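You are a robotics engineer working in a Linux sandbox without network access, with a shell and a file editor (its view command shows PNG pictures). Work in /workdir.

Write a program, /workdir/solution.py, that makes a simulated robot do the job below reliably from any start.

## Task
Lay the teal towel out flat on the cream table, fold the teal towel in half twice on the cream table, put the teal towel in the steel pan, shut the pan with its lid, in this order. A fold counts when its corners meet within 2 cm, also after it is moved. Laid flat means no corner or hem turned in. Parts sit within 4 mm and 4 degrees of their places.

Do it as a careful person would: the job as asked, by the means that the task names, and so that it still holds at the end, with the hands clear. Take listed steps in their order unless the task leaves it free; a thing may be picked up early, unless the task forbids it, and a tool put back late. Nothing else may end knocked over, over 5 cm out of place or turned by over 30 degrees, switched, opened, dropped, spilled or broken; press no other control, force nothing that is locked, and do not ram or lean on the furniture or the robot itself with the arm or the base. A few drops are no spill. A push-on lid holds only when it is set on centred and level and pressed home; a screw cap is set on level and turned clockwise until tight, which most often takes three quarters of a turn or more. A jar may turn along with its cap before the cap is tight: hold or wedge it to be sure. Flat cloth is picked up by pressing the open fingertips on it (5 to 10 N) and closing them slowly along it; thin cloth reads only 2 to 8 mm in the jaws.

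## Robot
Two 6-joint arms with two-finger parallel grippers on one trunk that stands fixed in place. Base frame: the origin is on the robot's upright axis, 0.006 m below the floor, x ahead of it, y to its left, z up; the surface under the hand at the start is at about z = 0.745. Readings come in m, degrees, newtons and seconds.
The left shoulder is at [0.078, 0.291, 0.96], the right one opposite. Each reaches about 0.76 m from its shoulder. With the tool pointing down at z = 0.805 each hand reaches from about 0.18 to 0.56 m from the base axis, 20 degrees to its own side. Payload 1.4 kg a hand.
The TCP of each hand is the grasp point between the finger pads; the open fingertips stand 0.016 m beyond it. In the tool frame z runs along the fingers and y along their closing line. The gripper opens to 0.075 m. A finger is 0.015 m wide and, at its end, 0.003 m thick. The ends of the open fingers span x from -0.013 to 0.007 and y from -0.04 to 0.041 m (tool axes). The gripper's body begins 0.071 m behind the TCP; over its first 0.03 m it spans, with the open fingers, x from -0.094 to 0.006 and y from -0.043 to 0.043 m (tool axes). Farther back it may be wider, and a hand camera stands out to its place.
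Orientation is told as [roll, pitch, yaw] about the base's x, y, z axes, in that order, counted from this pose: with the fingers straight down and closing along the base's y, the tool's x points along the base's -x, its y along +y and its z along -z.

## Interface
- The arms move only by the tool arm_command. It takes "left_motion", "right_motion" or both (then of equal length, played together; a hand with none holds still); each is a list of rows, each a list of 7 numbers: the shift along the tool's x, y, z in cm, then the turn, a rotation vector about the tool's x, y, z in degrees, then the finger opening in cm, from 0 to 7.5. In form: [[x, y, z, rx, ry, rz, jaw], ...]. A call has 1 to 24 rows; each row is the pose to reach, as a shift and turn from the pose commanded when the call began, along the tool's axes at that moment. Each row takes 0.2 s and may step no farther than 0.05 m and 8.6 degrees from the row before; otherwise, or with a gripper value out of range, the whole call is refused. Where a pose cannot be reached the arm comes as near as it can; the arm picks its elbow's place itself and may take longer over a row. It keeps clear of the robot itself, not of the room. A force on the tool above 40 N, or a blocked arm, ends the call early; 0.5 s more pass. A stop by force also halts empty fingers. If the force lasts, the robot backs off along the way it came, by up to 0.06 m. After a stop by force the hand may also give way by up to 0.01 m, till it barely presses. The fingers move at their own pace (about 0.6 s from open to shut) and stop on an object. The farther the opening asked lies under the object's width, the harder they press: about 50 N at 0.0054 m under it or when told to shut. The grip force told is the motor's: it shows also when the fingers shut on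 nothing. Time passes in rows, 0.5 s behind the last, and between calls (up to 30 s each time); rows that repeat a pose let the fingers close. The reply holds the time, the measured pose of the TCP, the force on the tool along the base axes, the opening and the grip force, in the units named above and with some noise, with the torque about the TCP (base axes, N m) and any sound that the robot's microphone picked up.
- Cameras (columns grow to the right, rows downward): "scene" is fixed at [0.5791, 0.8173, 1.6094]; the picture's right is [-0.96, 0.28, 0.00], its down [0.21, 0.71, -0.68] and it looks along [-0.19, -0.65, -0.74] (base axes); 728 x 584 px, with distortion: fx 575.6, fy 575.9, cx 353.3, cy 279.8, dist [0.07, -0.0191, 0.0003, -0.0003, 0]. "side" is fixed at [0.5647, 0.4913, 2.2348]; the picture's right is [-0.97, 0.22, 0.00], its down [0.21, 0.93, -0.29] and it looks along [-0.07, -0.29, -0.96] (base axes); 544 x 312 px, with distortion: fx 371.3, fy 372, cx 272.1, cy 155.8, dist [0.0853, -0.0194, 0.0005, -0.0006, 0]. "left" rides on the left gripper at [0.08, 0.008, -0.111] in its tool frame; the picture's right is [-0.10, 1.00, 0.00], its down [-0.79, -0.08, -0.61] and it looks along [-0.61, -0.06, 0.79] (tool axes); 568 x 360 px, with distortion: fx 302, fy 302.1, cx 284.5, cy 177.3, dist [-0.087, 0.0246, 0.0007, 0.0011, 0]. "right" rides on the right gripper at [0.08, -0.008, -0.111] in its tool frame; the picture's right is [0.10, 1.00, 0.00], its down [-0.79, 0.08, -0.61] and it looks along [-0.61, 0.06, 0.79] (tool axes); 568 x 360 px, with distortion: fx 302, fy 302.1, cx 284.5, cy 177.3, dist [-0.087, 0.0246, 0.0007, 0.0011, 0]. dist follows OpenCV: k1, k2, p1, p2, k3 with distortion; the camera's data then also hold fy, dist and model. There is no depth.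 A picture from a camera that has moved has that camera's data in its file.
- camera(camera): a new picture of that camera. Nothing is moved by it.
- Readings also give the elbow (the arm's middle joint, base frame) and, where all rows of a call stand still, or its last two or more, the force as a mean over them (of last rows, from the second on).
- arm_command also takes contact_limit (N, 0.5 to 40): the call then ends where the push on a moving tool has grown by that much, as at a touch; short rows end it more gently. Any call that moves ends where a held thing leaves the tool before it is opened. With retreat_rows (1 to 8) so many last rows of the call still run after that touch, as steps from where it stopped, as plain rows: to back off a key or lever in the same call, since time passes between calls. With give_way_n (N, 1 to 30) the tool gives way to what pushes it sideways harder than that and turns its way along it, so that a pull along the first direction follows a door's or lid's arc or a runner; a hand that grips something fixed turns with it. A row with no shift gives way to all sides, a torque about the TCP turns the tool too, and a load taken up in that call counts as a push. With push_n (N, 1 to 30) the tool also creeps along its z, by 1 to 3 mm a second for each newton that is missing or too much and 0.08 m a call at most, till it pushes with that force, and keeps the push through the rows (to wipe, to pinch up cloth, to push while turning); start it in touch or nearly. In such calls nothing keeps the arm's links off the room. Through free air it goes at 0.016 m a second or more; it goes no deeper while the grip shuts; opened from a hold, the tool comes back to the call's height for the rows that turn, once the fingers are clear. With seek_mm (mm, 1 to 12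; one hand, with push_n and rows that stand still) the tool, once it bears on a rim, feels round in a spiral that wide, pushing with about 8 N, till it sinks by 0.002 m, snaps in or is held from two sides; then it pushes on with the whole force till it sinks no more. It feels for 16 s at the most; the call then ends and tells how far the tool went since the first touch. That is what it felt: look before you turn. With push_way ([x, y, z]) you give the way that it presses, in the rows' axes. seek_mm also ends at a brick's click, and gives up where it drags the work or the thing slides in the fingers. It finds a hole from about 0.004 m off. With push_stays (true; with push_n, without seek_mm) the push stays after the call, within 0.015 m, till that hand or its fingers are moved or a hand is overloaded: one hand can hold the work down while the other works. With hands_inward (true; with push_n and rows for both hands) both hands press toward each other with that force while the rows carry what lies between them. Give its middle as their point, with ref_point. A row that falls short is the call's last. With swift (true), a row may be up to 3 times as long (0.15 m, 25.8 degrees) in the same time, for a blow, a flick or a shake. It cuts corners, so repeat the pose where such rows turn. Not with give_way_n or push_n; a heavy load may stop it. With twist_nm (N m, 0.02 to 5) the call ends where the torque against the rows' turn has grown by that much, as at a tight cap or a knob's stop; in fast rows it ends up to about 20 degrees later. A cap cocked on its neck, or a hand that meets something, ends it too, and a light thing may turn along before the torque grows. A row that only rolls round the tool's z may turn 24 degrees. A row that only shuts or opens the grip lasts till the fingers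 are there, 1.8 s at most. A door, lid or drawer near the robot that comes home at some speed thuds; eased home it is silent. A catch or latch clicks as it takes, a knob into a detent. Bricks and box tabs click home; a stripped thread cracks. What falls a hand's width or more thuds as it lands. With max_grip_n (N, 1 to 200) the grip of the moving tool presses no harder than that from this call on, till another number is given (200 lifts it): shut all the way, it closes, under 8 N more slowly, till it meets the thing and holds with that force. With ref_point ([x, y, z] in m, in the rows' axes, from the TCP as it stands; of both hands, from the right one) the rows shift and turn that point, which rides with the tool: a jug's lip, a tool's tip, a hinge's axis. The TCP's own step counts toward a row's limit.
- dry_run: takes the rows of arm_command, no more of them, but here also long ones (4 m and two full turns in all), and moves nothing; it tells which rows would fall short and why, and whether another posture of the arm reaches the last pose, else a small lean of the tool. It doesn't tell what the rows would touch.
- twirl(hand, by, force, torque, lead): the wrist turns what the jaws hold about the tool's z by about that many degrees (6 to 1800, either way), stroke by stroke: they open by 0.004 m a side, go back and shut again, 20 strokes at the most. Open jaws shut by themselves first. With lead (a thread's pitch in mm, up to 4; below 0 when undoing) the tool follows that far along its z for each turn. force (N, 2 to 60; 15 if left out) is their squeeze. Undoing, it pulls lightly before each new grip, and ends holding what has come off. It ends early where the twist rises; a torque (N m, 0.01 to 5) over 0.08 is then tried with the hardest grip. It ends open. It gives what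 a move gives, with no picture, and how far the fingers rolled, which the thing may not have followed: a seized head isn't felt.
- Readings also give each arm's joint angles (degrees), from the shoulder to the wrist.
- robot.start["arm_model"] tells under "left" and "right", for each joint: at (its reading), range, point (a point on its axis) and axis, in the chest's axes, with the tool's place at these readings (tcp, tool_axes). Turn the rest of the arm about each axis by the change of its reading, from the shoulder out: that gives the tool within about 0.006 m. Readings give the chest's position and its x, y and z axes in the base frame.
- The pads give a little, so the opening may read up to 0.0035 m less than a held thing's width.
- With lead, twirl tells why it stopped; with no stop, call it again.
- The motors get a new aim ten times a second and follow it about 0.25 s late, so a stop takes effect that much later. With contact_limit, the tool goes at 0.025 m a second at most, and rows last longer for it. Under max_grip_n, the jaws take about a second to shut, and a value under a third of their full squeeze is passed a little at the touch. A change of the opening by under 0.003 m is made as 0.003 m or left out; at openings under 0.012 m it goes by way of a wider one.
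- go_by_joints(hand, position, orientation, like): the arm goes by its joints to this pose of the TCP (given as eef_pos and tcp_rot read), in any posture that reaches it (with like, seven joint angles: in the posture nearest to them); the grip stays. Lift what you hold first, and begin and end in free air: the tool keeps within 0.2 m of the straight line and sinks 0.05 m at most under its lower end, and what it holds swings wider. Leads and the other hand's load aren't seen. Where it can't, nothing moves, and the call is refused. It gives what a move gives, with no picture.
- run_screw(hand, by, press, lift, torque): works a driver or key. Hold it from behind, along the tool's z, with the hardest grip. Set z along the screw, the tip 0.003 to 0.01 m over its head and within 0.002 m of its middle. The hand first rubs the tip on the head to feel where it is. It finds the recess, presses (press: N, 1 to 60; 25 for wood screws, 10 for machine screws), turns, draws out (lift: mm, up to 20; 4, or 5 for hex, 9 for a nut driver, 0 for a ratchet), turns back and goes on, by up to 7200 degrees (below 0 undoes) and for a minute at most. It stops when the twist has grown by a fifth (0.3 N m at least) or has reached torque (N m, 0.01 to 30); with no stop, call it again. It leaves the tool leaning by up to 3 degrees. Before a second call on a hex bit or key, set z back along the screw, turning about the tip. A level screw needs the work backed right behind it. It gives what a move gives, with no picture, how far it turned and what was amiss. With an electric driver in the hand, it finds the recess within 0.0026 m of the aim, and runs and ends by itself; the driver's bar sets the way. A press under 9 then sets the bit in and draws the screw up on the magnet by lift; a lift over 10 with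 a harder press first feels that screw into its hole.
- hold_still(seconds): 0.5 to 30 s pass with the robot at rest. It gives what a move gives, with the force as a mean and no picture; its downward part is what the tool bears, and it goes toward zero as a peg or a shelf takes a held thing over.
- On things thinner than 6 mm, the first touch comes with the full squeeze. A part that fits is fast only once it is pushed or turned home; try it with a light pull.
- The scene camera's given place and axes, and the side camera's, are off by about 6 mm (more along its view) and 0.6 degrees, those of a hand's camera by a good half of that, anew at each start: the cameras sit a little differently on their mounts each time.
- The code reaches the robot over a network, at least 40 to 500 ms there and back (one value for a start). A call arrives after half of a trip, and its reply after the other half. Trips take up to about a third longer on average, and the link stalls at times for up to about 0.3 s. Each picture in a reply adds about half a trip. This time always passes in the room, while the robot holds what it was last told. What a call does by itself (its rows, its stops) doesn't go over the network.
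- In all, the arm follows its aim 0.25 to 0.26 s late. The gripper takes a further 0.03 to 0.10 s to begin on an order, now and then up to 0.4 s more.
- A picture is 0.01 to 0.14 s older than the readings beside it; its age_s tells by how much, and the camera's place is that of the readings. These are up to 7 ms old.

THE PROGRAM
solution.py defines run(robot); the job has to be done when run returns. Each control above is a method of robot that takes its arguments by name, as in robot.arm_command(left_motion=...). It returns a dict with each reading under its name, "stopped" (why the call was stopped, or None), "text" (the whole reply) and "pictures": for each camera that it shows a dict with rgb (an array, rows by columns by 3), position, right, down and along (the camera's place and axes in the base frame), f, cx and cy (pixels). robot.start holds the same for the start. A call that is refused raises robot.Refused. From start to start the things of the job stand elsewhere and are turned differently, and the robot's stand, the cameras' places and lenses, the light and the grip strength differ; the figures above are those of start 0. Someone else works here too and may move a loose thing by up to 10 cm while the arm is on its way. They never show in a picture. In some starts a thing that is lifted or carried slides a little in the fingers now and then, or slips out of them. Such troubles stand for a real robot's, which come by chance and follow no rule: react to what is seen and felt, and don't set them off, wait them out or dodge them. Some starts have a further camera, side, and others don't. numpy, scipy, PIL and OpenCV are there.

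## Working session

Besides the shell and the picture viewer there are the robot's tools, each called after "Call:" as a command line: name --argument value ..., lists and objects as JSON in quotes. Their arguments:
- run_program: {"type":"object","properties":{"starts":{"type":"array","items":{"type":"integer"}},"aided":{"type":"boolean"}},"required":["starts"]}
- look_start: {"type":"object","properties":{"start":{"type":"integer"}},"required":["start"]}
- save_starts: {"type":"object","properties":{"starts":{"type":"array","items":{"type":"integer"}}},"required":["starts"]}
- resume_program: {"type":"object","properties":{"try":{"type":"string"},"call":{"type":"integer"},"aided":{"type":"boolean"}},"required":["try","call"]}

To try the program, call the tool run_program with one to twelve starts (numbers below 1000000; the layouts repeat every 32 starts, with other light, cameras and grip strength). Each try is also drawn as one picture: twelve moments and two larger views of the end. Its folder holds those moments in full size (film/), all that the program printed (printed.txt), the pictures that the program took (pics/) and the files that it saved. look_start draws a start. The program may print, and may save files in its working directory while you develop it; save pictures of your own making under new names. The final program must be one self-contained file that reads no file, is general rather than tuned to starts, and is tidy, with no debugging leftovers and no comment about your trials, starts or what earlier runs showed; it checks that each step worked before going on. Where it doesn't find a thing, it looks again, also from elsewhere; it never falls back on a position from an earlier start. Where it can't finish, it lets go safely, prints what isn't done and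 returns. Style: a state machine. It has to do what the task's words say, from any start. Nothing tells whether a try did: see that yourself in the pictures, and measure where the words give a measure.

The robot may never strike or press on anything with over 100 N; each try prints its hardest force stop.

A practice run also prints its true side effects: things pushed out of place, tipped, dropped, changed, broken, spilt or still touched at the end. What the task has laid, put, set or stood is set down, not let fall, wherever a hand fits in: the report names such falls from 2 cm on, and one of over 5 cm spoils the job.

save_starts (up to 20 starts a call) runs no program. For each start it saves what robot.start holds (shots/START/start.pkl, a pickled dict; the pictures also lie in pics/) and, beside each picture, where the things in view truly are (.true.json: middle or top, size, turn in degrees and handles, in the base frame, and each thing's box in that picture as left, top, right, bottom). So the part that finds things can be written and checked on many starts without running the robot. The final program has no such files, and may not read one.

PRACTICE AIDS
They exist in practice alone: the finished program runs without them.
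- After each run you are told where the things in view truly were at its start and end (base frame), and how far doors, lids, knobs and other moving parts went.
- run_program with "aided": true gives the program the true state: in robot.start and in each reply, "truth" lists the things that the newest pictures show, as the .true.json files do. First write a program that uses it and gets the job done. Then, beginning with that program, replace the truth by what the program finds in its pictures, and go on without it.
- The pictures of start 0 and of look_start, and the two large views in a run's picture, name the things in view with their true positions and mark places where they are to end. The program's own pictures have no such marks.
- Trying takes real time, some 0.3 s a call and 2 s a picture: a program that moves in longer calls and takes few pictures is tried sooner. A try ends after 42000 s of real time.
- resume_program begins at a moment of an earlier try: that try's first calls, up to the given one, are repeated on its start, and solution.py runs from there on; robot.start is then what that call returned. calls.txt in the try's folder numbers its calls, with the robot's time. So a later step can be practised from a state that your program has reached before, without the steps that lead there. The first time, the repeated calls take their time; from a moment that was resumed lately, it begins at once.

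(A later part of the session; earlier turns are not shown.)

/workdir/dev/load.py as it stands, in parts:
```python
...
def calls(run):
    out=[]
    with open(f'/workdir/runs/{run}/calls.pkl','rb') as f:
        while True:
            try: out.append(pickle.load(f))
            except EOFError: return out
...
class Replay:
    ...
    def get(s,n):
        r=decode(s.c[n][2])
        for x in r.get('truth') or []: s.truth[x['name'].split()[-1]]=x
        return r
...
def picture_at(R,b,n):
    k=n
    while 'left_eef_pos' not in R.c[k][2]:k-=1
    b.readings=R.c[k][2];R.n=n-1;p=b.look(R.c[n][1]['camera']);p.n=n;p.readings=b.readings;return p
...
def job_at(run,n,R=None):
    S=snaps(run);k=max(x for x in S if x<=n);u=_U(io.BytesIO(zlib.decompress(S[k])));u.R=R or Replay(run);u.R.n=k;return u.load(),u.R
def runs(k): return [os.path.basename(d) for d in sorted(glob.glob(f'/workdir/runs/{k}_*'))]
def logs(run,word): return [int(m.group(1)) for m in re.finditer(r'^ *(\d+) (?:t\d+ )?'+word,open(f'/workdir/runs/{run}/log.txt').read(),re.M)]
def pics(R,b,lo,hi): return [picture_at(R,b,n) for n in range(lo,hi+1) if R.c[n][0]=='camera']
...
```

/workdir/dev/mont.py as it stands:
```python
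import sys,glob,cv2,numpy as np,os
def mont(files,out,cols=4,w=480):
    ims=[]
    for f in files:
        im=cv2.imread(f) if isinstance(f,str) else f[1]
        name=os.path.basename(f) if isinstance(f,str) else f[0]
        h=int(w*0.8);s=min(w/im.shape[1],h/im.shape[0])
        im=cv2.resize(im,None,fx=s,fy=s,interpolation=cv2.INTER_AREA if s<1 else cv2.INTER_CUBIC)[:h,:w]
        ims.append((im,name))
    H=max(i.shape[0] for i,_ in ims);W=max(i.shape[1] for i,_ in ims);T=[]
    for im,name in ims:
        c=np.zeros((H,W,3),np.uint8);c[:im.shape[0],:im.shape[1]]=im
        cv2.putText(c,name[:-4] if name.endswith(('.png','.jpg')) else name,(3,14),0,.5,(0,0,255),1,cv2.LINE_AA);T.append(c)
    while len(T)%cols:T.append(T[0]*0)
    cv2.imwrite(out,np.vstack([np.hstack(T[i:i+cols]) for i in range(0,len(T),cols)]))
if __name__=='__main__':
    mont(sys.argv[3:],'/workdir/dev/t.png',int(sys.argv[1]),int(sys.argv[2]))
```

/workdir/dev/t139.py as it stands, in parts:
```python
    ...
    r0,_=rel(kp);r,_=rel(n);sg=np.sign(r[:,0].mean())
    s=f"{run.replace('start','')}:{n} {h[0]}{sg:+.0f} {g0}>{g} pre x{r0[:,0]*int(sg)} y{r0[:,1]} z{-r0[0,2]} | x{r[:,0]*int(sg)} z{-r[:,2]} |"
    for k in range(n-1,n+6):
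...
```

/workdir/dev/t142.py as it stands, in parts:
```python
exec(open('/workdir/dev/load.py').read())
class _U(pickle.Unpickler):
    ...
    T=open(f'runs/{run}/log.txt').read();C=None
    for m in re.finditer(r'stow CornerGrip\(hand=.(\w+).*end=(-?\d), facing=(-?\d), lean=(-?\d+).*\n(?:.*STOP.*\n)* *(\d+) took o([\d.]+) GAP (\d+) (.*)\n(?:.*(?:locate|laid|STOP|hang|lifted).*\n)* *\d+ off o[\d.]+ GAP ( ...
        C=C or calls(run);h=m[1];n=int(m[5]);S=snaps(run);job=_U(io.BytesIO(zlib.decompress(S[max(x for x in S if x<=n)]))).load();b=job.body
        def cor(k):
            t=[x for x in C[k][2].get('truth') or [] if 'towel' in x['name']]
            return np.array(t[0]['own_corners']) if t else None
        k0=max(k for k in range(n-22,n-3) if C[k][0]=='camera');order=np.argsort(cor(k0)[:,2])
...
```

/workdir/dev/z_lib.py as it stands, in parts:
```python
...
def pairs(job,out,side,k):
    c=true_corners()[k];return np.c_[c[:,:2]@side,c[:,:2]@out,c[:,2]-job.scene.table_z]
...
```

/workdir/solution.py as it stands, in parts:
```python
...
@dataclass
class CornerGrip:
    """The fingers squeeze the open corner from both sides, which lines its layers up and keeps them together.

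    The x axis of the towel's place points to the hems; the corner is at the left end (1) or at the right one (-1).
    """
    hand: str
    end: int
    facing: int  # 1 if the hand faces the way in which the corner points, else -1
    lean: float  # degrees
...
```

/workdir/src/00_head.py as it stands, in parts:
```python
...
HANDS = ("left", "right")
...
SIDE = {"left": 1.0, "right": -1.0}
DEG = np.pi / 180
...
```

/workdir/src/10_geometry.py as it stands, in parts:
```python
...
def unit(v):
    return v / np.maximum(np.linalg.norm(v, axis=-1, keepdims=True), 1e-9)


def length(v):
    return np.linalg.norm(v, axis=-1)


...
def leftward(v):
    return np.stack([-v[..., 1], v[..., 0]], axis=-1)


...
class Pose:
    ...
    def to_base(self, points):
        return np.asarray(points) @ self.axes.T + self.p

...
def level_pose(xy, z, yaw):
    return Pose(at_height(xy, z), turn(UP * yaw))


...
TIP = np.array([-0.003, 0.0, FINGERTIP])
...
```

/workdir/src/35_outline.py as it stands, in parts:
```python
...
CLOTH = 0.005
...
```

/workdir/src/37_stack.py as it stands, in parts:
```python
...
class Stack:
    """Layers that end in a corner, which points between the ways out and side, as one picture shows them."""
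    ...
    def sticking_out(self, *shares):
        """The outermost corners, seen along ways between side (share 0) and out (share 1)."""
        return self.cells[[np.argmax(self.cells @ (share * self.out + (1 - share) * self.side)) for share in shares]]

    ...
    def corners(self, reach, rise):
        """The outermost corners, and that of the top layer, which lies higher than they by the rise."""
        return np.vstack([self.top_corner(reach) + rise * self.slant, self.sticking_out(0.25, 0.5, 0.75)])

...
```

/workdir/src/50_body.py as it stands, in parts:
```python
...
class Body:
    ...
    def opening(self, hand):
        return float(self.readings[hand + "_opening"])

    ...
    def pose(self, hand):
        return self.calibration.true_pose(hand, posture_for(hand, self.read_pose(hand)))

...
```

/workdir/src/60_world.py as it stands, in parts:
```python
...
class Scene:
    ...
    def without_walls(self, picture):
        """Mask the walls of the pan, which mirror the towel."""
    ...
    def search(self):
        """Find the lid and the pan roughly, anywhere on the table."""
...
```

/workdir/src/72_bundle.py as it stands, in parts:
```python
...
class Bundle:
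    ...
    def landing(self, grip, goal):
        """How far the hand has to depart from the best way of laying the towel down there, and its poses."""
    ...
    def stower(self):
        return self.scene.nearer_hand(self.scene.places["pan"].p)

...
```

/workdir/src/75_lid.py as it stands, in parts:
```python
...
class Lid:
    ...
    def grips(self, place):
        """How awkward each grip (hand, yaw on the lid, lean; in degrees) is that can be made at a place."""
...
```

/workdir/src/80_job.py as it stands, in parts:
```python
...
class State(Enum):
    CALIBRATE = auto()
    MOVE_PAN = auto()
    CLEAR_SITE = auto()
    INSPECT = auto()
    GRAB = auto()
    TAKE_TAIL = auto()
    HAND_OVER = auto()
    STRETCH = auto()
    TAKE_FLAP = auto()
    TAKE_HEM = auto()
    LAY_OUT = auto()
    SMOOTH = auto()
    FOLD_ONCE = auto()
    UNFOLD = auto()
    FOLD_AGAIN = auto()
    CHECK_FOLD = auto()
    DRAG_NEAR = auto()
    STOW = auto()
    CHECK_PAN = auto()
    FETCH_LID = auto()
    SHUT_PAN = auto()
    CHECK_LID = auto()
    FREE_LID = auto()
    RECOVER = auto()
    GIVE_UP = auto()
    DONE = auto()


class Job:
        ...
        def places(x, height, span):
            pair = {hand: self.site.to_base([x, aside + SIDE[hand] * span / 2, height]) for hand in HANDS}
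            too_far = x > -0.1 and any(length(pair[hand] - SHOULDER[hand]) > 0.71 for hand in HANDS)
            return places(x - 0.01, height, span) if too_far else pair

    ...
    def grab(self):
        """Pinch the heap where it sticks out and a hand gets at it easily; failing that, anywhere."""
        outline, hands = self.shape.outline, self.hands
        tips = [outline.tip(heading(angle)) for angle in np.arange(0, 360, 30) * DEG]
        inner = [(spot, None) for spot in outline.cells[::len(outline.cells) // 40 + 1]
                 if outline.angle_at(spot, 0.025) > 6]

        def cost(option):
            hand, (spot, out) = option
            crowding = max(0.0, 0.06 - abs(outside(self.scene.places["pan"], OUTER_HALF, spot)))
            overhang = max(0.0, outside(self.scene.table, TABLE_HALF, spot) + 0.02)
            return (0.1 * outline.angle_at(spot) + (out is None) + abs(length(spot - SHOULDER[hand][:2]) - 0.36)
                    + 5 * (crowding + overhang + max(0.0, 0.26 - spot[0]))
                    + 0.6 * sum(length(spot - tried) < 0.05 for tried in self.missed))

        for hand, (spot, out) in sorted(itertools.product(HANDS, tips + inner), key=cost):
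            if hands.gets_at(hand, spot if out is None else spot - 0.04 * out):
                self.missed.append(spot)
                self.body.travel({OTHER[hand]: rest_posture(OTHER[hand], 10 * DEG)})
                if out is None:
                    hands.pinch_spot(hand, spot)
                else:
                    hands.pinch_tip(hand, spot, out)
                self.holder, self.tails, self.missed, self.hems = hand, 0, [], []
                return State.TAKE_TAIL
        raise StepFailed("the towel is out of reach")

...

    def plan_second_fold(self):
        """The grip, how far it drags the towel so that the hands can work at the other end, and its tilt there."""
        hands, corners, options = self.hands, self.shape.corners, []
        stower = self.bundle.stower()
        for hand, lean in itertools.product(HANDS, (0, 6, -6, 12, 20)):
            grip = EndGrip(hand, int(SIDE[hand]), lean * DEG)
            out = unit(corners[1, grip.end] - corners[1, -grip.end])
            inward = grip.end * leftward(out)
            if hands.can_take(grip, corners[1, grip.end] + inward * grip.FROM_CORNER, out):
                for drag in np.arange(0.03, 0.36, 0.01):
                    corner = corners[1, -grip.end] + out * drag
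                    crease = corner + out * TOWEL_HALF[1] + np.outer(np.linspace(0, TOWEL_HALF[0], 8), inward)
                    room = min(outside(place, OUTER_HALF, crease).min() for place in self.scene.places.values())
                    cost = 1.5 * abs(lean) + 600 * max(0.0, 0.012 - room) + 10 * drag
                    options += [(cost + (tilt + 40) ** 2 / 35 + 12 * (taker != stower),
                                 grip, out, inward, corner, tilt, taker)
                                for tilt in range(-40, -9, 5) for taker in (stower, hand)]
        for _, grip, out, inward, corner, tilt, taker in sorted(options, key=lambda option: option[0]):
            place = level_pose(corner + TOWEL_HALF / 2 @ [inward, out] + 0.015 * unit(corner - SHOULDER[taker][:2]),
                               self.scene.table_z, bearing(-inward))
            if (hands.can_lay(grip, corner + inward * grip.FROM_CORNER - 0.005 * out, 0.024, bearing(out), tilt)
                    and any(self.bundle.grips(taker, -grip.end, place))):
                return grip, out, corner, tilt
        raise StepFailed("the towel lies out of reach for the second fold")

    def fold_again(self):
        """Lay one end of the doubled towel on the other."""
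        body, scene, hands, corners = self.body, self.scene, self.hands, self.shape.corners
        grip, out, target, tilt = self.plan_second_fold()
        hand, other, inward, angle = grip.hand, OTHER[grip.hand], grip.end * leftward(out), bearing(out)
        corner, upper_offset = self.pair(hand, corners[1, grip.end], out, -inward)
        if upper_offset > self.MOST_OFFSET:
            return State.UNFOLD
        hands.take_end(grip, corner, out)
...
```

```bash
cd /workdir; sed -i 's/facing=(-?\\d), lean/facing=(-?\\d),.* lean/' dev/t142.py; python3 dev/t142.py 110; python3 - <<'E'
import difflib,re
def cls(f):
    s=open(f).read();a=s.index('class CornerGrip');b=s.index('# ----',a);return s[a:b].splitlines()
for l in difflib.unified_diff(cls('runs/113_start70/solution.py'),cls('runs/120_start104/solution.py'),n=0,lineterm=''): print(l[:190])
E
```

```text
110_43 e-1 f-1 l0 x[13 16 20 12] o12.5 12>36 
110_43 e-1 f-1 l0 x[17 14 18 13] o12.2 14>34 
110_56 e-1 f-1 l0 x[18 18 14 26] o11.8 16>26 
110_56 e-1 f-1 l0 x[19 21 30 20] o12.0 16>18 
110_57 e-1 f-1 l-15 x[13 17 20  8] o8.6 14>210 L[1]
110_58 e1 f1 l0 x[ 7  8 17  1] o6.2 16>262 L[4]
110_59 e-1 f-1 l-10 x[21 12 17 11] o8.6 11>17 
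110_62 e-1 f-1 l-10 x[13 16 19  5] o6.7 6>198 L[1]
110_63 e-1 f-1 l0 x[16 21 26 18] o11.1 13>226 L[1]
110_63 e-1 f-1 l-10 x[ 23  23  24 -81] o8.7 148>237 L[4]
110_64 e-1 f-1 l-15 x[15 17 15  4] o8.8 15>16 
--- 
+++ 
@@ -37 +37 @@
-                        (-0.014, 0.047, 0.085, 18), (0.03, 0.075, 0.055, 11), (0.06, 0.097, 0.015, 0)])
+                        (-0.014, 0.045, 0.085, 18), (0.03, 0.071, 0.055, 11), (0.06, 0.092, 0.015, 0)])
@@ -39,2 +39 @@
-    SQUEEZE = 15  # newtons; a harder grip leaves the corner crumpled
-    FULL, RELEASE_JAW = 0.009, 0.06
+    FULL, RELEASE_JAW, DRAG_DEPTH = 0.009, 0.06, 0.053
@@ -43,0 +43 @@
+        self.squeeze = 15  # newtons, no more than it takes: a hard grip leaves the corner crumpled
@@ -78,10 +78,11 @@
-        """The grip with which the other hand draws the towel into the stower's reach, and the place where it ends."""
-        scene = self.scene
-        pulls = sorted(itertools.product(np.arange(0.05, 0.36, 0.02), np.arange(-60, 61, 15) * DEG),
-                       key=lambda pull: pull[0] + 0.05 * abs(pull[1]))
-        for pull, grip in itertools.product(pulls, list(self.grips(OTHER[self.stower()], end, place))):
-            goal = grip.dragged(place, *pull)
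-            rim = border(goal.p, goal.yaw, TOWEL_HALF / 2)
-            room = min(-outside(scene.table, TABLE_HALF, rim).max(), *(outside(thing, OUTER_HALF, rim).min() for thing in scene.places.values()))
-            if room > 0.025 and self.hands.fits(grip.hand, grip.pose(goal), JAW_OPEN) and all(
-                    self.plan(self.grips(self.stower(), end, near)) for near in (goal, grip.dragged(place, pull[0] - 0.03, pull[1]))):
+        """The grip with which a hand draws the towel to where the stower can take it, and the place where it ends."""
+        stower, options = self.stower(), []
+        grips = [grip for hand in (OTHER[stower], stower) for grip in self.grips(hand, end, place)]
+        for grip, distance, aside in itertools.product(grips, np.arange(0.05, 0.36, 0.02), np.arange(-60, 61, 15) * DEG):
+            goal = grip.dragged(place, distance, aside)
+            room = self.scene.room_at(border(goal.p, goal.yaw, TOWEL_HALF / 2)).min()
+            if room > 0.005 and self.hands.fits(grip.hand, grip.pose(goal, self.DRAG_DEPTH), 0.025):
+                cost = distance + 0.05 * abs(aside) + 8 * max(0.0, 0.025 - room)
+                options += [(cost - 5 * spare, grip, goal, grip.dragged(place, distance - spare, aside)) for spare in (0.03, 0.012, 0)]
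+        for _, grip, goal, short in sorted(options, key=lambda option: option[0]):
+            if all(self.plan(self.grips(stower, end, near)) for near in (short, goal)):
@@ -97 +98 @@
-        hands.press(grip.hand, [(grip.pose(place), jaw) for jaw in np.linspace(JAW_OPEN, 0, 13)], 4, self.SQUEEZE)
+        hands.press(grip.hand, [(grip.pose(place), jaw) for jaw in np.linspace(JAW_OPEN, 0, 13)], (4, 10), self.squeeze)
@@ -101,12 +102,3 @@
-    def tidy(self, end, place):
-        """Squeeze the corner and let it go again; False if no hand gets at it."""
-        options = [grip for hand in HANDS for grip in self.grips(hand, end, place)]
-        if options:
-            grip = min(options, key=lambda grip: abs(grip.lean) + length(place.p - SHOULDER[grip.hand]))
-            dbg("tidy", grip)
-            self.take(grip, place)
-            self.let_go(grip.hand)
-            dbg_end("off", grip, place)
-        return bool(options)
-
-    def let_go(self, hand):
+    def let_go(self, grip):
+        """Open the fingers, and pat down the ridge that they have made."""
+        body, hand = self.body, grip.hand
@@ -113,0 +106,3 @@
+        over = body.aimed_pose(hand)
+        pat = over.shifted(at_height(-0.008 * grip.facing * heading(body.yaw(hand)), self.scene.table_z + 0.012 - over.to_base(TIP)[2]))
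+        body.move({hand: [(pose, 0.02) for pose in (over, over, pat, pat, pat, over)]}, 0.3)
@@ -117 +112 @@
-        start, end = (grip.pose(spot, 0.053).shifted(UP * 0.002) for spot in (place, goal))
+        start, end = (grip.pose(spot, self.DRAG_DEPTH).shifted(UP * 0.002) for spot in (place, goal))
@@ -130,4 +125,4 @@
-    def lay(self, hand, poses):
-        self.hands.guide({hand: poses}, 0.4)
-        dbg("laid", self.body.opening(hand), mm((true_corners() - self.body.tip(hand)) @ -self.body.pose(hand).axes))
-        self.let_go(hand)
+    def lay(self, grip, poses):
+        self.hands.guide({grip.hand: poses}, 0.4)
+        dbg("laid", self.body.opening(grip.hand))
+        self.let_go(grip)
```

```bash
cd /workdir; cat > dev/t143.py <<'E'
exec(open('/workdir/dev/load.py').read())
import inspect
src=open('src/80_job.py').read();a=src.index('    def plan_second_fold');b=src.index('    def fold_again')
import textwrap
exec(textwrap.dedent(src[a:b]).replace('(self)','(self,H)').replace('product(HANDS,','product([H],').replace('for _, grip','for c, grip').replace('return grip, out, corner, tilt','return f"c{c:.0f} l{grip.lean/DEG:.0f} t{tilt} {taker[0]} d{1000*length(corner-corners[1,-grip.end]):.0f}"'))
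for k in sys.argv[1:]:
  for run in runs(k):
    N=logs(run,'FOLD_AGAIN');s=run.replace('start','')
    if N:
        job,_=job_at(run,N[0],R=type('R',(),{})())
        for h in HANDS:
            try:s+=f' | {h[0]} '+plan_second_fold(job,h)
            except StepFailed: s+=f' | {h[0]} -'
    N=logs(run,'stow Corner')
    if N:
        job,_=job_at(run,N[0],R=type('R',(),{})());B=job.bundle;pan=job.scene.places['pan']
        for g in B.grips(B.stower(),job.end,job.laid):
            s+=f' || e{g.end} f{g.facing} l{g.lean} '+','.join(f"{B.landing(g,level_pose(pan.p,pan.p[2],pan.yaw+t))[0]:.0f}" for t in (0,np.pi))
    print(s,flush=True)
E
time python3 dev/t143.py 118 119 120
```

```text
118_205 | l c12 l0 t-20 r d40 | r c59 l20 t-10 r d350
118_212
118_73 | l c71 l20 t-10 r d350 | r c2 l0 t-40 r d190 || e1 f1 l0 inf,20
118_85
118_88 | l c30 l6 t-25 l d280 | r - || e-1 f1 l0 22,inf || e-1 f-1 l0 inf,0
118_89
118_90 | l c26 l0 t-20 l d280 | r c6 l0 t-30 r d350 || e1 f1 l0 inf,24
118_91 | l c15 l0 t-40 l d300 | r - || e-1 f1 l0 20,inf || e-1 f-1 l-10 inf,10
118_92 | l c32 l12 t-20 r d260 | r -
118_93 | l c15 l0 t-40 l d260 | r -
118_94 | l c17 l0 t-35 l d340 | r - || e-1 f1 l0 20,inf || e-1 f-1 l-15 inf,15
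118_95 | l c25 l0 t-25 l d280 | r - || e-1 f1 l0 inf,20 || e-1 f-1 l0 0,inf
119_100 | l c15 l0 t-40 l d260 | r -
119_101 | l c39 l12 t-25 l d280 | r -
119_205 | l c13 l0 t-40 l d140 | r - || e-1 f1 l0 63,inf || e-1 f-1 l-5 39,20
119_212 | l - | r c2 l0 t-40 r d230 || e1 f1 l0 inf,20
119_73 | l c67 l20 t-10 r d350 | r c2 l0 t-40 r d190 || e1 f1 l0 inf,20
119_85
119_89 | l c13 l0 t-40 l d90 | r - || e-1 f1 l0 36,inf || e-1 f-1 l-10 inf,10
119_95 | l c25 l0 t-25 l d280 | r - || e-1 f1 l0 inf,20 || e-1 f-1 l0 0,inf
119_96 | l c14 l0 t-40 l d210 | r c74 l20 t-10 r d330 || e-1 f1 l0 20,inf || e-1 f-1 l-15 inf,15
119_97 | l c14 l0 t-40 l d240 | r - || e-1 f1 l0 20,inf || e-1 f-1 l-10 inf,10
119_98 | l c15 l0 t-40 l d260 | r - || e-1 f1 l0 20,inf
119_99 | l c14 l0 t-40 l d240 | r - || e-1 f1 l0 20,inf || e-1 f-1 l-10 inf,10
120_102 | l c18 l0 t-30 l d310 | r - || e-1 f1 l0 20,inf || e-1 f-1 l0 inf,0
120_103 | l c38 l6 t-20 l d310 | r -
120_104 | l c15 l0 t-35 l d250 | r - || e-1 f1 l0 15,inf || e-1 f-1 l-5 inf,5
120_105 | l c64 l20 t-10 r d340 | r c2 l0 t-40 r d190 || e1 f1 l0 inf,20
120_106 | l c16 l0 t-35 l d330 | r -
120_107 | l c38 l12 t-15 r d250 | r -
120_108 | l c15 l0 t-35 l d260 | r c47 l12 t-10 r d310 || e-1 f1 l0 20,inf || e-1 f-1 l-10 40,10
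120_205 | l c13 l0 t-40 l d130 | r - || e-1 f1 l0 63,inf || e-1 f-1 l-5 39,20
120_213 | l - | r c30 l20 t-40 r d30
120_73 | l c58 l20 t-15 r d350 | r c2 l0 t-40 r d200 || e1 f1 l0 inf,20
120_85 | l - | r c30 l20 t-40 r d30
120_89 | l c13 l0 t-40 l d100 | r - || e-1 f1 l0 36,inf || e-1 f-1 l-5 inf,5
real	0m10.720s
user	0m10.801s
sys	0m0.079s
```

```bash
cd /workdir; cat > dev/t144.py <<'E'
exec(open('/workdir/dev/load.py').read())
OUT=[]
for k in sys.argv[1:]:
  for run in runs(k):
    T=open(f'runs/{run}/log.txt').read();C=None
    for m in re.finditer(r'(\d+) held2 o([\d.]+) (.*)\n(?:.*(?:pair|STOP).*\n)* *(\d+) fold2 (\w+) (-?\d+) (-?\d+) .*\n(?:.*STOP.*\n)* *(\d+) held2 o([\d.]+) (.*)',T):
        C=C or calls(run);h=m[5];n0,n1=int(m[1]),int(m[8]);job,_=job_at(run,n0,R=type('R',(),{})());b=job.body;two=None;s='';Z=[]
        for j in range(n0,n1+1):
            r=C[j][2]
            if h+'_motion' not in C[j][1]: continue
            b.readings=r;P=b.pose(h);t=[x for x in r.get('truth') or [] if 'towel' in x['name']]
            if not t: continue
            c=(np.array(t[0]['own_corners'])-P.to_base(TIP))@P.axes*1000
            if two is None: two=np.argsort(length(c))[:2];two=two[np.argsort(np.array(t[0]['own_corners'])[two,2])]
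            s+=f" {1000*b.opening(h):.1f}({-c[two[0],2]:.0f},{-c[two[1],2]:.0f})";Z.append([1000*b.opening(h),*-c[two,2],*abs(c[two,0])])
        OUT.append((float(m[9]),f"{run.replace('start','')} {h[0]}{m[6]},{m[7]} x{Z[0][3]:.0f},{Z[0][4]:.0f}"+s,Z))
OUT.sort()
for o in OUT[:12]+OUT[12::4]: print(o[1])
for lost in (1,0):
    Z=np.array([o[2][0] for o in OUT if (o[0]<3.1)==lost]);print(lost,len(Z),Z.mean(0),Z.std(0))
E
python3 dev/t144.py 118 119 120
```

```text
118_93 l0,-40 x39,41 4.1(0,16) 3.9(-6,12) 2.5(-2,14) 2.5(0,14)
120_85 r20,-40 x22,35 3.7(-16,-10) 2.8(-194,-5) 2.5(-192,-8) 2.5(-170,-9)
120_89 l0,-40 x38,46 3.4(-9,1) 2.5(-136,-2) 2.5(-109,-3) 29.7(-179,-86)
120_213 r20,-40 x21,34 3.8(-17,-7) 3.5(-7,-0) 2.6(-162,0) 2.6(-130,-2)
120_213 r20,-40 x25,32 3.8(-12,-9) 3.5(-15,-5) 2.6(-37,-3) 2.6(-25,-7)
120_213 r20,-40 x33,38 3.8(-19,-17) 3.2(-19,-14) 2.6(-179,-21) 2.6(-153,-21)
118_91 l0,-40 x32,42 4.2(1,11) 3.6(-8,5) 2.7(-137,-1) 2.7(-103,1)
119_99 l0,-40 x35,39 4.3(7,12) 4.0(5,11) 2.7(-3,8) 2.7(-2,9)
120_102 l0,-30 x30,47 4.1(-0,13) 3.8(-8,13) 2.7(-122,15) 2.7(-90,14)
120_107 l6,-10 x33,42 4.0(-2,-1) 3.7(-4,-1) 2.7(-59,-5) 2.7(-1,-6)
120_103 l6,-20 x38,29 4.0(-8,-4) 3.5(-1,-11) 2.8(-7,-123) 2.8(-14,-86)
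119_212 r0,-40 x42,41 3.9(1,15) 3.6(-5,10) 3.3(-4,5) 3.3(9,5)
119_101 l12,-25 x32,40 3.9(-19,-13) 3.5(-27,-2) 3.5(-23,-7) 3.5(7,-6)
119_100 l0,-40 x38,42 3.9(-1,14) 3.9(-4,11) 3.9(-3,9) 3.9(5,9)
120_85 r20,-40 x36,34 3.9(-20,-7) 3.9(-22,-5) 3.9(-21,-9) 3.9(-14,-7)
120_108 l0,-35 x31,41 4.0(-3,9) 4.0(-2,9) 4.0(-1,9) 4.0(11,8)
119_96 l0,-40 x43,36 4.1(6,9) 3.7(1,13) 4.1(5,12) 4.1(7,12)
119_89 l0,-40 x26,36 4.2(-4,12) 4.2(-1,12) 4.2(-1,10) 4.2(1,8)
120_106 l0,-30 x45,40 4.2(5,18) 4.2(1,16) 4.2(0,9) 4.2(2,9)
119_73 r0,-40 x43,39 4.1(2,17) 4.1(-1,14) 4.3(0,10) 4.3(4,10)
120_205 l0,-40 x37,37 4.3(-0,13) 4.3(4,12) 4.3(4,11) 4.3(4,9)
120_104 l0,-35 x31,42 4.1(-9,-1) 4.1(-6,5) 4.1(-2,2) 4.4(3,4)
118_94 l0,-35 x48,40 4.6(11,21) 4.6(13,22) 4.6(15,22) 4.6(12,19)
1 11 [ 3.927 -6.843  0.448 31.357 38.411] [ 0.245  8.041 10.568  6.012  5.374]
0 45 [ 4.173 -1.481  8.595 35.359 40.762] [0.224 6.527 8.87  5.909 3.949]
```

```bash
cd /workdir; cat > dev/t145.py <<'E'
# stretches in which a nearly flat towel is never neat
import re,glob,sys
tot=0
for f in sorted(glob.glob('runs/*/log.txt')):
    if int(f[5:8])<60: continue
    seq=[];t=t0=None
    for l in open(f):
        m=re.match(r'(\d+) t(\d+) (\w+)',l)
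        if m:
            t=int(m[2]);t0=t if t0 is None else t0
            if m[3]=='FOLD_ONCE':
                if sum(s=='L' for s in seq)>=5: print('ok ',f[5:-8],*seq[-9:])
                seq=[]
            if m[3]=='LAY_OUT': seq.append('L')
        m=re.search(r'(\d+) shape .* area ([\d.]+) .* ang (\[.*?\]) rag (\d+)',l)
        if m and float(m[2])>.11 and seq[-1:]==['L']: seq.append(f"{m[1]}:{m[2][1:]}{m[3].replace(' ','')}r{m[4]}")
    if t: tot+=t-t0
    if sum(s=='L' for s in seq)>=4: print('END',f[5:-8],*seq[-9:])
print(tot)
E
python3 dev/t145.py
```

```text
END 074_start14 L L 593:.127[101,83,107,122]r18 L 738:.119[96,93,77,153]r23 L 789:.127[98,93,107,136]r15 L 844:.129[99,97,101,141]r16
ok  079_start11 L L L 381:.130[136,109,96,97]r12 L 434:.131[123,107,100,98]r10 L L 628:.129[109,103,95,105]r13
END 082_start13 L L 796:.118[98,88,107,90]r17 L 852:.120[91,66,106,95]r25 L 925:.115[93,67,98,93]r27 L 977:.122[98,89,98,99]r18
END 082_start2 L L 712:.117[103,99,55,174]r32 L 867:.116[139,92,41,103]r32 L 930:.126[91,101,93,123]r14 L 980:.124[97,103,74,148]r36
ok  099_start45 176:.116[163,93,87,106]r28 L 249:.121[114,87,87,109]r36 L 313:.121[105,103,103,95]r25 L 393:.123[110,100,100,103]r30 L 496:.122[97,83,92,99]r20
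ok  113_start71 L L 258:.118[123,83,109,102]r11 L 345:.128[105,111,109,96]r9 L L 603:.129[93,95,111,101]r14
ok  118_start92 289:.124[90,105,104,100]r15 L 345:.121[35,97,104,105]r28 L 517:.123[93,105,106,88]r15 L 581:.121[42,99,106,102]r27 L 620:.124[97,102,112,96]r17
END 118_start92 L 1091:.122[44,96,100,97]r27 L 1129:.124[86,102,109,102]r17 L 1185:.121[56,101,106,99]r26 L 1224:.124[93,111,107,95]r16
ok  120_start103 491:.115[103,105,107,142]r33 L 540:.119[101,105,103,142]r18 L 593:.127[91,104,106,107]r16 L 647:.124[85,102,104,102]r15 L 770:.131[110,101,97,101]r10
END 120_start106 L 819:.114[92,101,89,102]r11 L 873:.130[102,102,141,89]r15 L L
226806
```

```bash
cd /workdir; cat > dev/t146.py <<'E'
exec(open('/workdir/dev/load.py').read())
D=[]
for k in sys.argv[1:]:
  for run in runs(k):
    T=open(f'runs/{run}/log.txt').read();R=None
    for m in re.finditer(r'(\d+) pair (\d+) (\w+) (\[.*\])',T):
        n=int(m[1]);job,R=job_at(run,n,R);b=job.body
        cams=[j for j in range(n-6,n+1) if R.c[j][0]=='camera'][-1 if m[3]=='None' else -2:]
        P=[job.scene.without_walls(picture_at(R,b,j)) for j in cams];end=int(SIDE[P[0].name]);c=job.shape.corners
        out=unit(c[1,end]-c[1,-end]);side=-end*leftward(out)
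        C=np.array(R.truth['towel']['own_corners']);C=C[np.argsort(-C[:,:2]@out+3*C[:,2])[:2]];C=C[np.argsort(C[:,2])]
        try:
            a=Stack(P[0],job.scene.table_z+.008,C[:,:2].mean(0),out,side);low=Stack(P[1],job.scene.table_z+.003,a.corner,out,side) if len(P)>1 else None
        except StepFailed: continue
        D.append((f"{run.replace('start','')}:{n}",C,a.__dict__,low and low.__dict__))
pickle.dump(D,open('dev/pairs.pkl','wb'));print(len(D))
E
time python3 dev/t146.py 118 119 120
cat > dev/t147.py <<'E'
exec(open('/workdir/dev/load.py').read())
def S(d):
    if d: s=Stack.__new__(Stack);s.__dict__=d;return s
rows=[]
for name,C,a,low in pickle.load(open('dev/pairs.pkl','rb')):
    a,low=S(a),S(low);d=1000*(C[1,:2]-C[0,:2])@a.side;c=1000*a.corners(.024,CLOTH/2)@a.side
    rows.append((d,f"{d:+.0f}: s{c[1:].max()-c[0]:.0f} l{c[0]-c[1:].min():.0f} "+('/'.join(f"{1000*np.ptp(low.sticking_out(.15,x)@a.side):.0f}" for x in (.6,.7,.8)) if low else '-')))
print(' | '.join(r[1] for r in sorted(rows)))
E
python3 dev/t147.py
```

```text
125
-23: s21 l2 0/0/0 | -22: s20 l-20 0/0/0 | -21: s20 l-19 - | -17: s12 l6 1/1/1 | -17: s16 l-13 - | -17: s16 l-14 - | -16: s15 l2 1/1/1 | -16: s12 l6 0/0/3 | -15: s12 l-11 0/0/0 | -14: s12 l6 1/1/1 | -13: s11 l3 0/0/3 | -13: s13 l1 3/3/3 | -13: s10 l-9 0/2/2 | -12: s7 l-6 - | -12: s11 l-10 0/0/0 | -12: s10 l-10 - | -11: s7 l3 1/1/4 | -11: s7 l-5 0/0/4 | -11: s11 l-11 0/0/0 | -10: s9 l-8 1/1/1 | -10: s10 l-9 2/2/2 | -10: s6 l-5 1/1/4 | -9: s9 l-8 1/1/1 | -9: s9 l-8 1/1/1 | -8: s4 l-4 1/1/1 | -8: s4 l3 0/0/8 | -8: s8 l-0 1/6/6 | -7: s5 l1 1/3/3 | -6: s1 l2 2/2/2 | -6: s5 l-0 1/3/3 | -6: s8 l-8 1/3/3 | -6: s8 l-7 0/0/3 | -5: s4 l-3 2/2/2 | -5: s4 l-4 1/1/1 | -5: s4 l-3 - | -5: s3 l0 1/1/7 | -4: s2 l0 0/0/3 | -4: s1 l-0 1/3/3 | -4: s3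 l-3 1/1/1 | -4: s1 l-1 1/1/1 | -4: s2 l3 1/1/1 | -4: s2 l-1 2/2/2 | -3: s3 l-1 1/1/1 | -3: s-0 l2 1/1/1 | -2: s1 l-0 1/1/1 | -2: s-1 l1 1/1/1 | -1: s-1 l2 1/1/1 | -1: s-1 l1 - | -1: s0 l1 - | -0: s1 l1 1/1/1 | -0: s1 l0 1/1/1 | +0: s1 l-1 1/1/1 | +0: s-0 l1 2/2/2 | +0: s12 l-9 - | +0: s-1 l2 - | +1: s1 l0 2/2/5 | +1: s-0 l3 2/2/2 | +1: s1 l0 1/3/3 | +1: s1 l0 0/0/0 | +1: s1 l1 2/2/2 | +2: s-1 l3 - | +2: s2 l3 - | +2: s1 l1 2/2/5 | +2: s0 l4 3/3/6 | +2: s-1 l2 2/2/2 | +2: s-1 l4 1/1/1 | +2: s0 l3 0/0/0 | +2: s2 l-1 2/2/2 | +3: s-1 l1 - | +3: s4 l-2 3/3/3 | +3: s1 l1 - | +3: s1 l2 3/3/3 | +3: s1 l4 3/5/5 | +3: s11 l-10 5/5/5 | +3: s-1 l2 4/4/4 | +3: s-1 l2 4/4/4 | +3: s0 l1 - | +4: s2 l-2 - | +4: s-1 l2 - | +4: s0 l4 5/5/5 | +4: s0 l2 - | +5: s-1 l7 - | +5: s1 l2 - | +5: s-1 l1 5/5/13 | +5: s3 l2 5/5/5 | +5: s1 l4 6/6/10 | +5: s1 l5 5/5/5 | +5: s1 l4 6/6/6 | +6: s2 l-1 6/6/6 | +6: s0 l8 8/10/10 | +6: s-0 l3 7/7/10 | +6: s1 l0 7/7/7 | +6: s4 l-2 6/6/9 | +6: s2 l2 5/5/8 | +7: s1 l0 7/7/7 | +7: s0 l8 9/9/9 | +7: s1 l8 8/8/8 | +7: s-0 l4 7/7/7 | +7: s2 l-1 7/9/9 | +7: s-1 l1 7/7/7 | +8: s1 l7 8/8/8 | +8: s1 l8 - | +8: s-1 l1 7/12/12 | +8: s1 l5 3/9/36 | +8: s2 l-2 8/8/8 | +8: s4 l-2 8/8/11 | +8: s2 l-1 9/9/9 | +8: s2 l-2 7/7/10 | +8: s2 l-1 - | +8: s11 l-11 8/8/8 | +8: s11 l-9 7/7/7 | +8: s3 l-2 10/10/10 | +8: s3 l0 9/9/12 | +8: s2 l-1 1/23/23 | +9: s6 l3 6/10/20 | +9: s1 l1 8/8/8 | +10: s3 l-2 9/9/9 | +10: s-1 l1 10/10/17 | +11: s3 l9 - | +11: s1 l10 - | +11: s2 l-1 13/13/13 | +12: s0 l14 10/10/10 | +13: s2 l-1 14/16/16 | +14: s2 l-0 - | +17: s0 l2 8/11/14
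real	0m9.242s
user	0m8.373s
sys	0m0.859s
```

```bash
cd /workdir && ls src dev | head -100 && wc -l src/*.py && cmp solution.py dev/solution_124.py && diff -r src dev/src_124 && echo same
```

```text
dev:
base0.py
brief.py
build.sh
clean.py
corners.pkl
corners2.pkl
crop.py
e.py
e1.py
ed.py
err1.py
err2.py
exp_a.py
exp_b.py
exp_b2.py
exp_b3.py
exp_b4.py
exp_c.py
exp_cal.py
exp_d.py
exp_e.py
exp_f.py
exp_g.py
exp_h.py
exp_l.py
exp_lib.py
exp_lib2.py
exp_p.py
exp_s.py
exp_t.py
exp_u.py
exp_v.py
exp_w.py
f1.npy
f1.pkl
f2.sh
folds.pkl
harness.py
ik0.py
job.py
jobs.pkl
kin.py
l.sh
last.sh
lidlog.sh
load.py
log.sh
mont.py
obs1.pkl
obs18.pkl
obs22.pkl
obs8.pkl
ov0.png
ov1.png
ov2.png
overview.py
p.sh
pairs.pkl
pr.sh
q.sh
rows.pkl
show.py
snap.py
snap.sh
snap_11.py
solution_124.py
src_072
src_076
src_079
src_082
src_098
src_099
src_110
src_113
src_115
src_118
src_119
src_120
src_123
src_124
src_v0
src_v1
src_v2
src_v3
st.sh
state.py
state.sh
stows.pkl
t.png
t1.png
t1.py
t10.py
t100.py
t101.py
t102.py
t103.py
t104.py
t105.py
t106.py
    24 src/00_head.py
   200 src/10_geometry.py
    94 src/20_camera.py
   207 src/30_rigid.py
    64 src/32_table.py
   140 src/35_outline.py
    57 src/37_stack.py
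    92 src/40_calibration.py
   243 src/50_body.py
   255 src/60_world.py
   280 src/70_cloth.py
   141 src/72_bundle.py
    73 src/74_pan.py
   321 src/75_lid.py
   641 src/80_job.py
  2832 total
same
```

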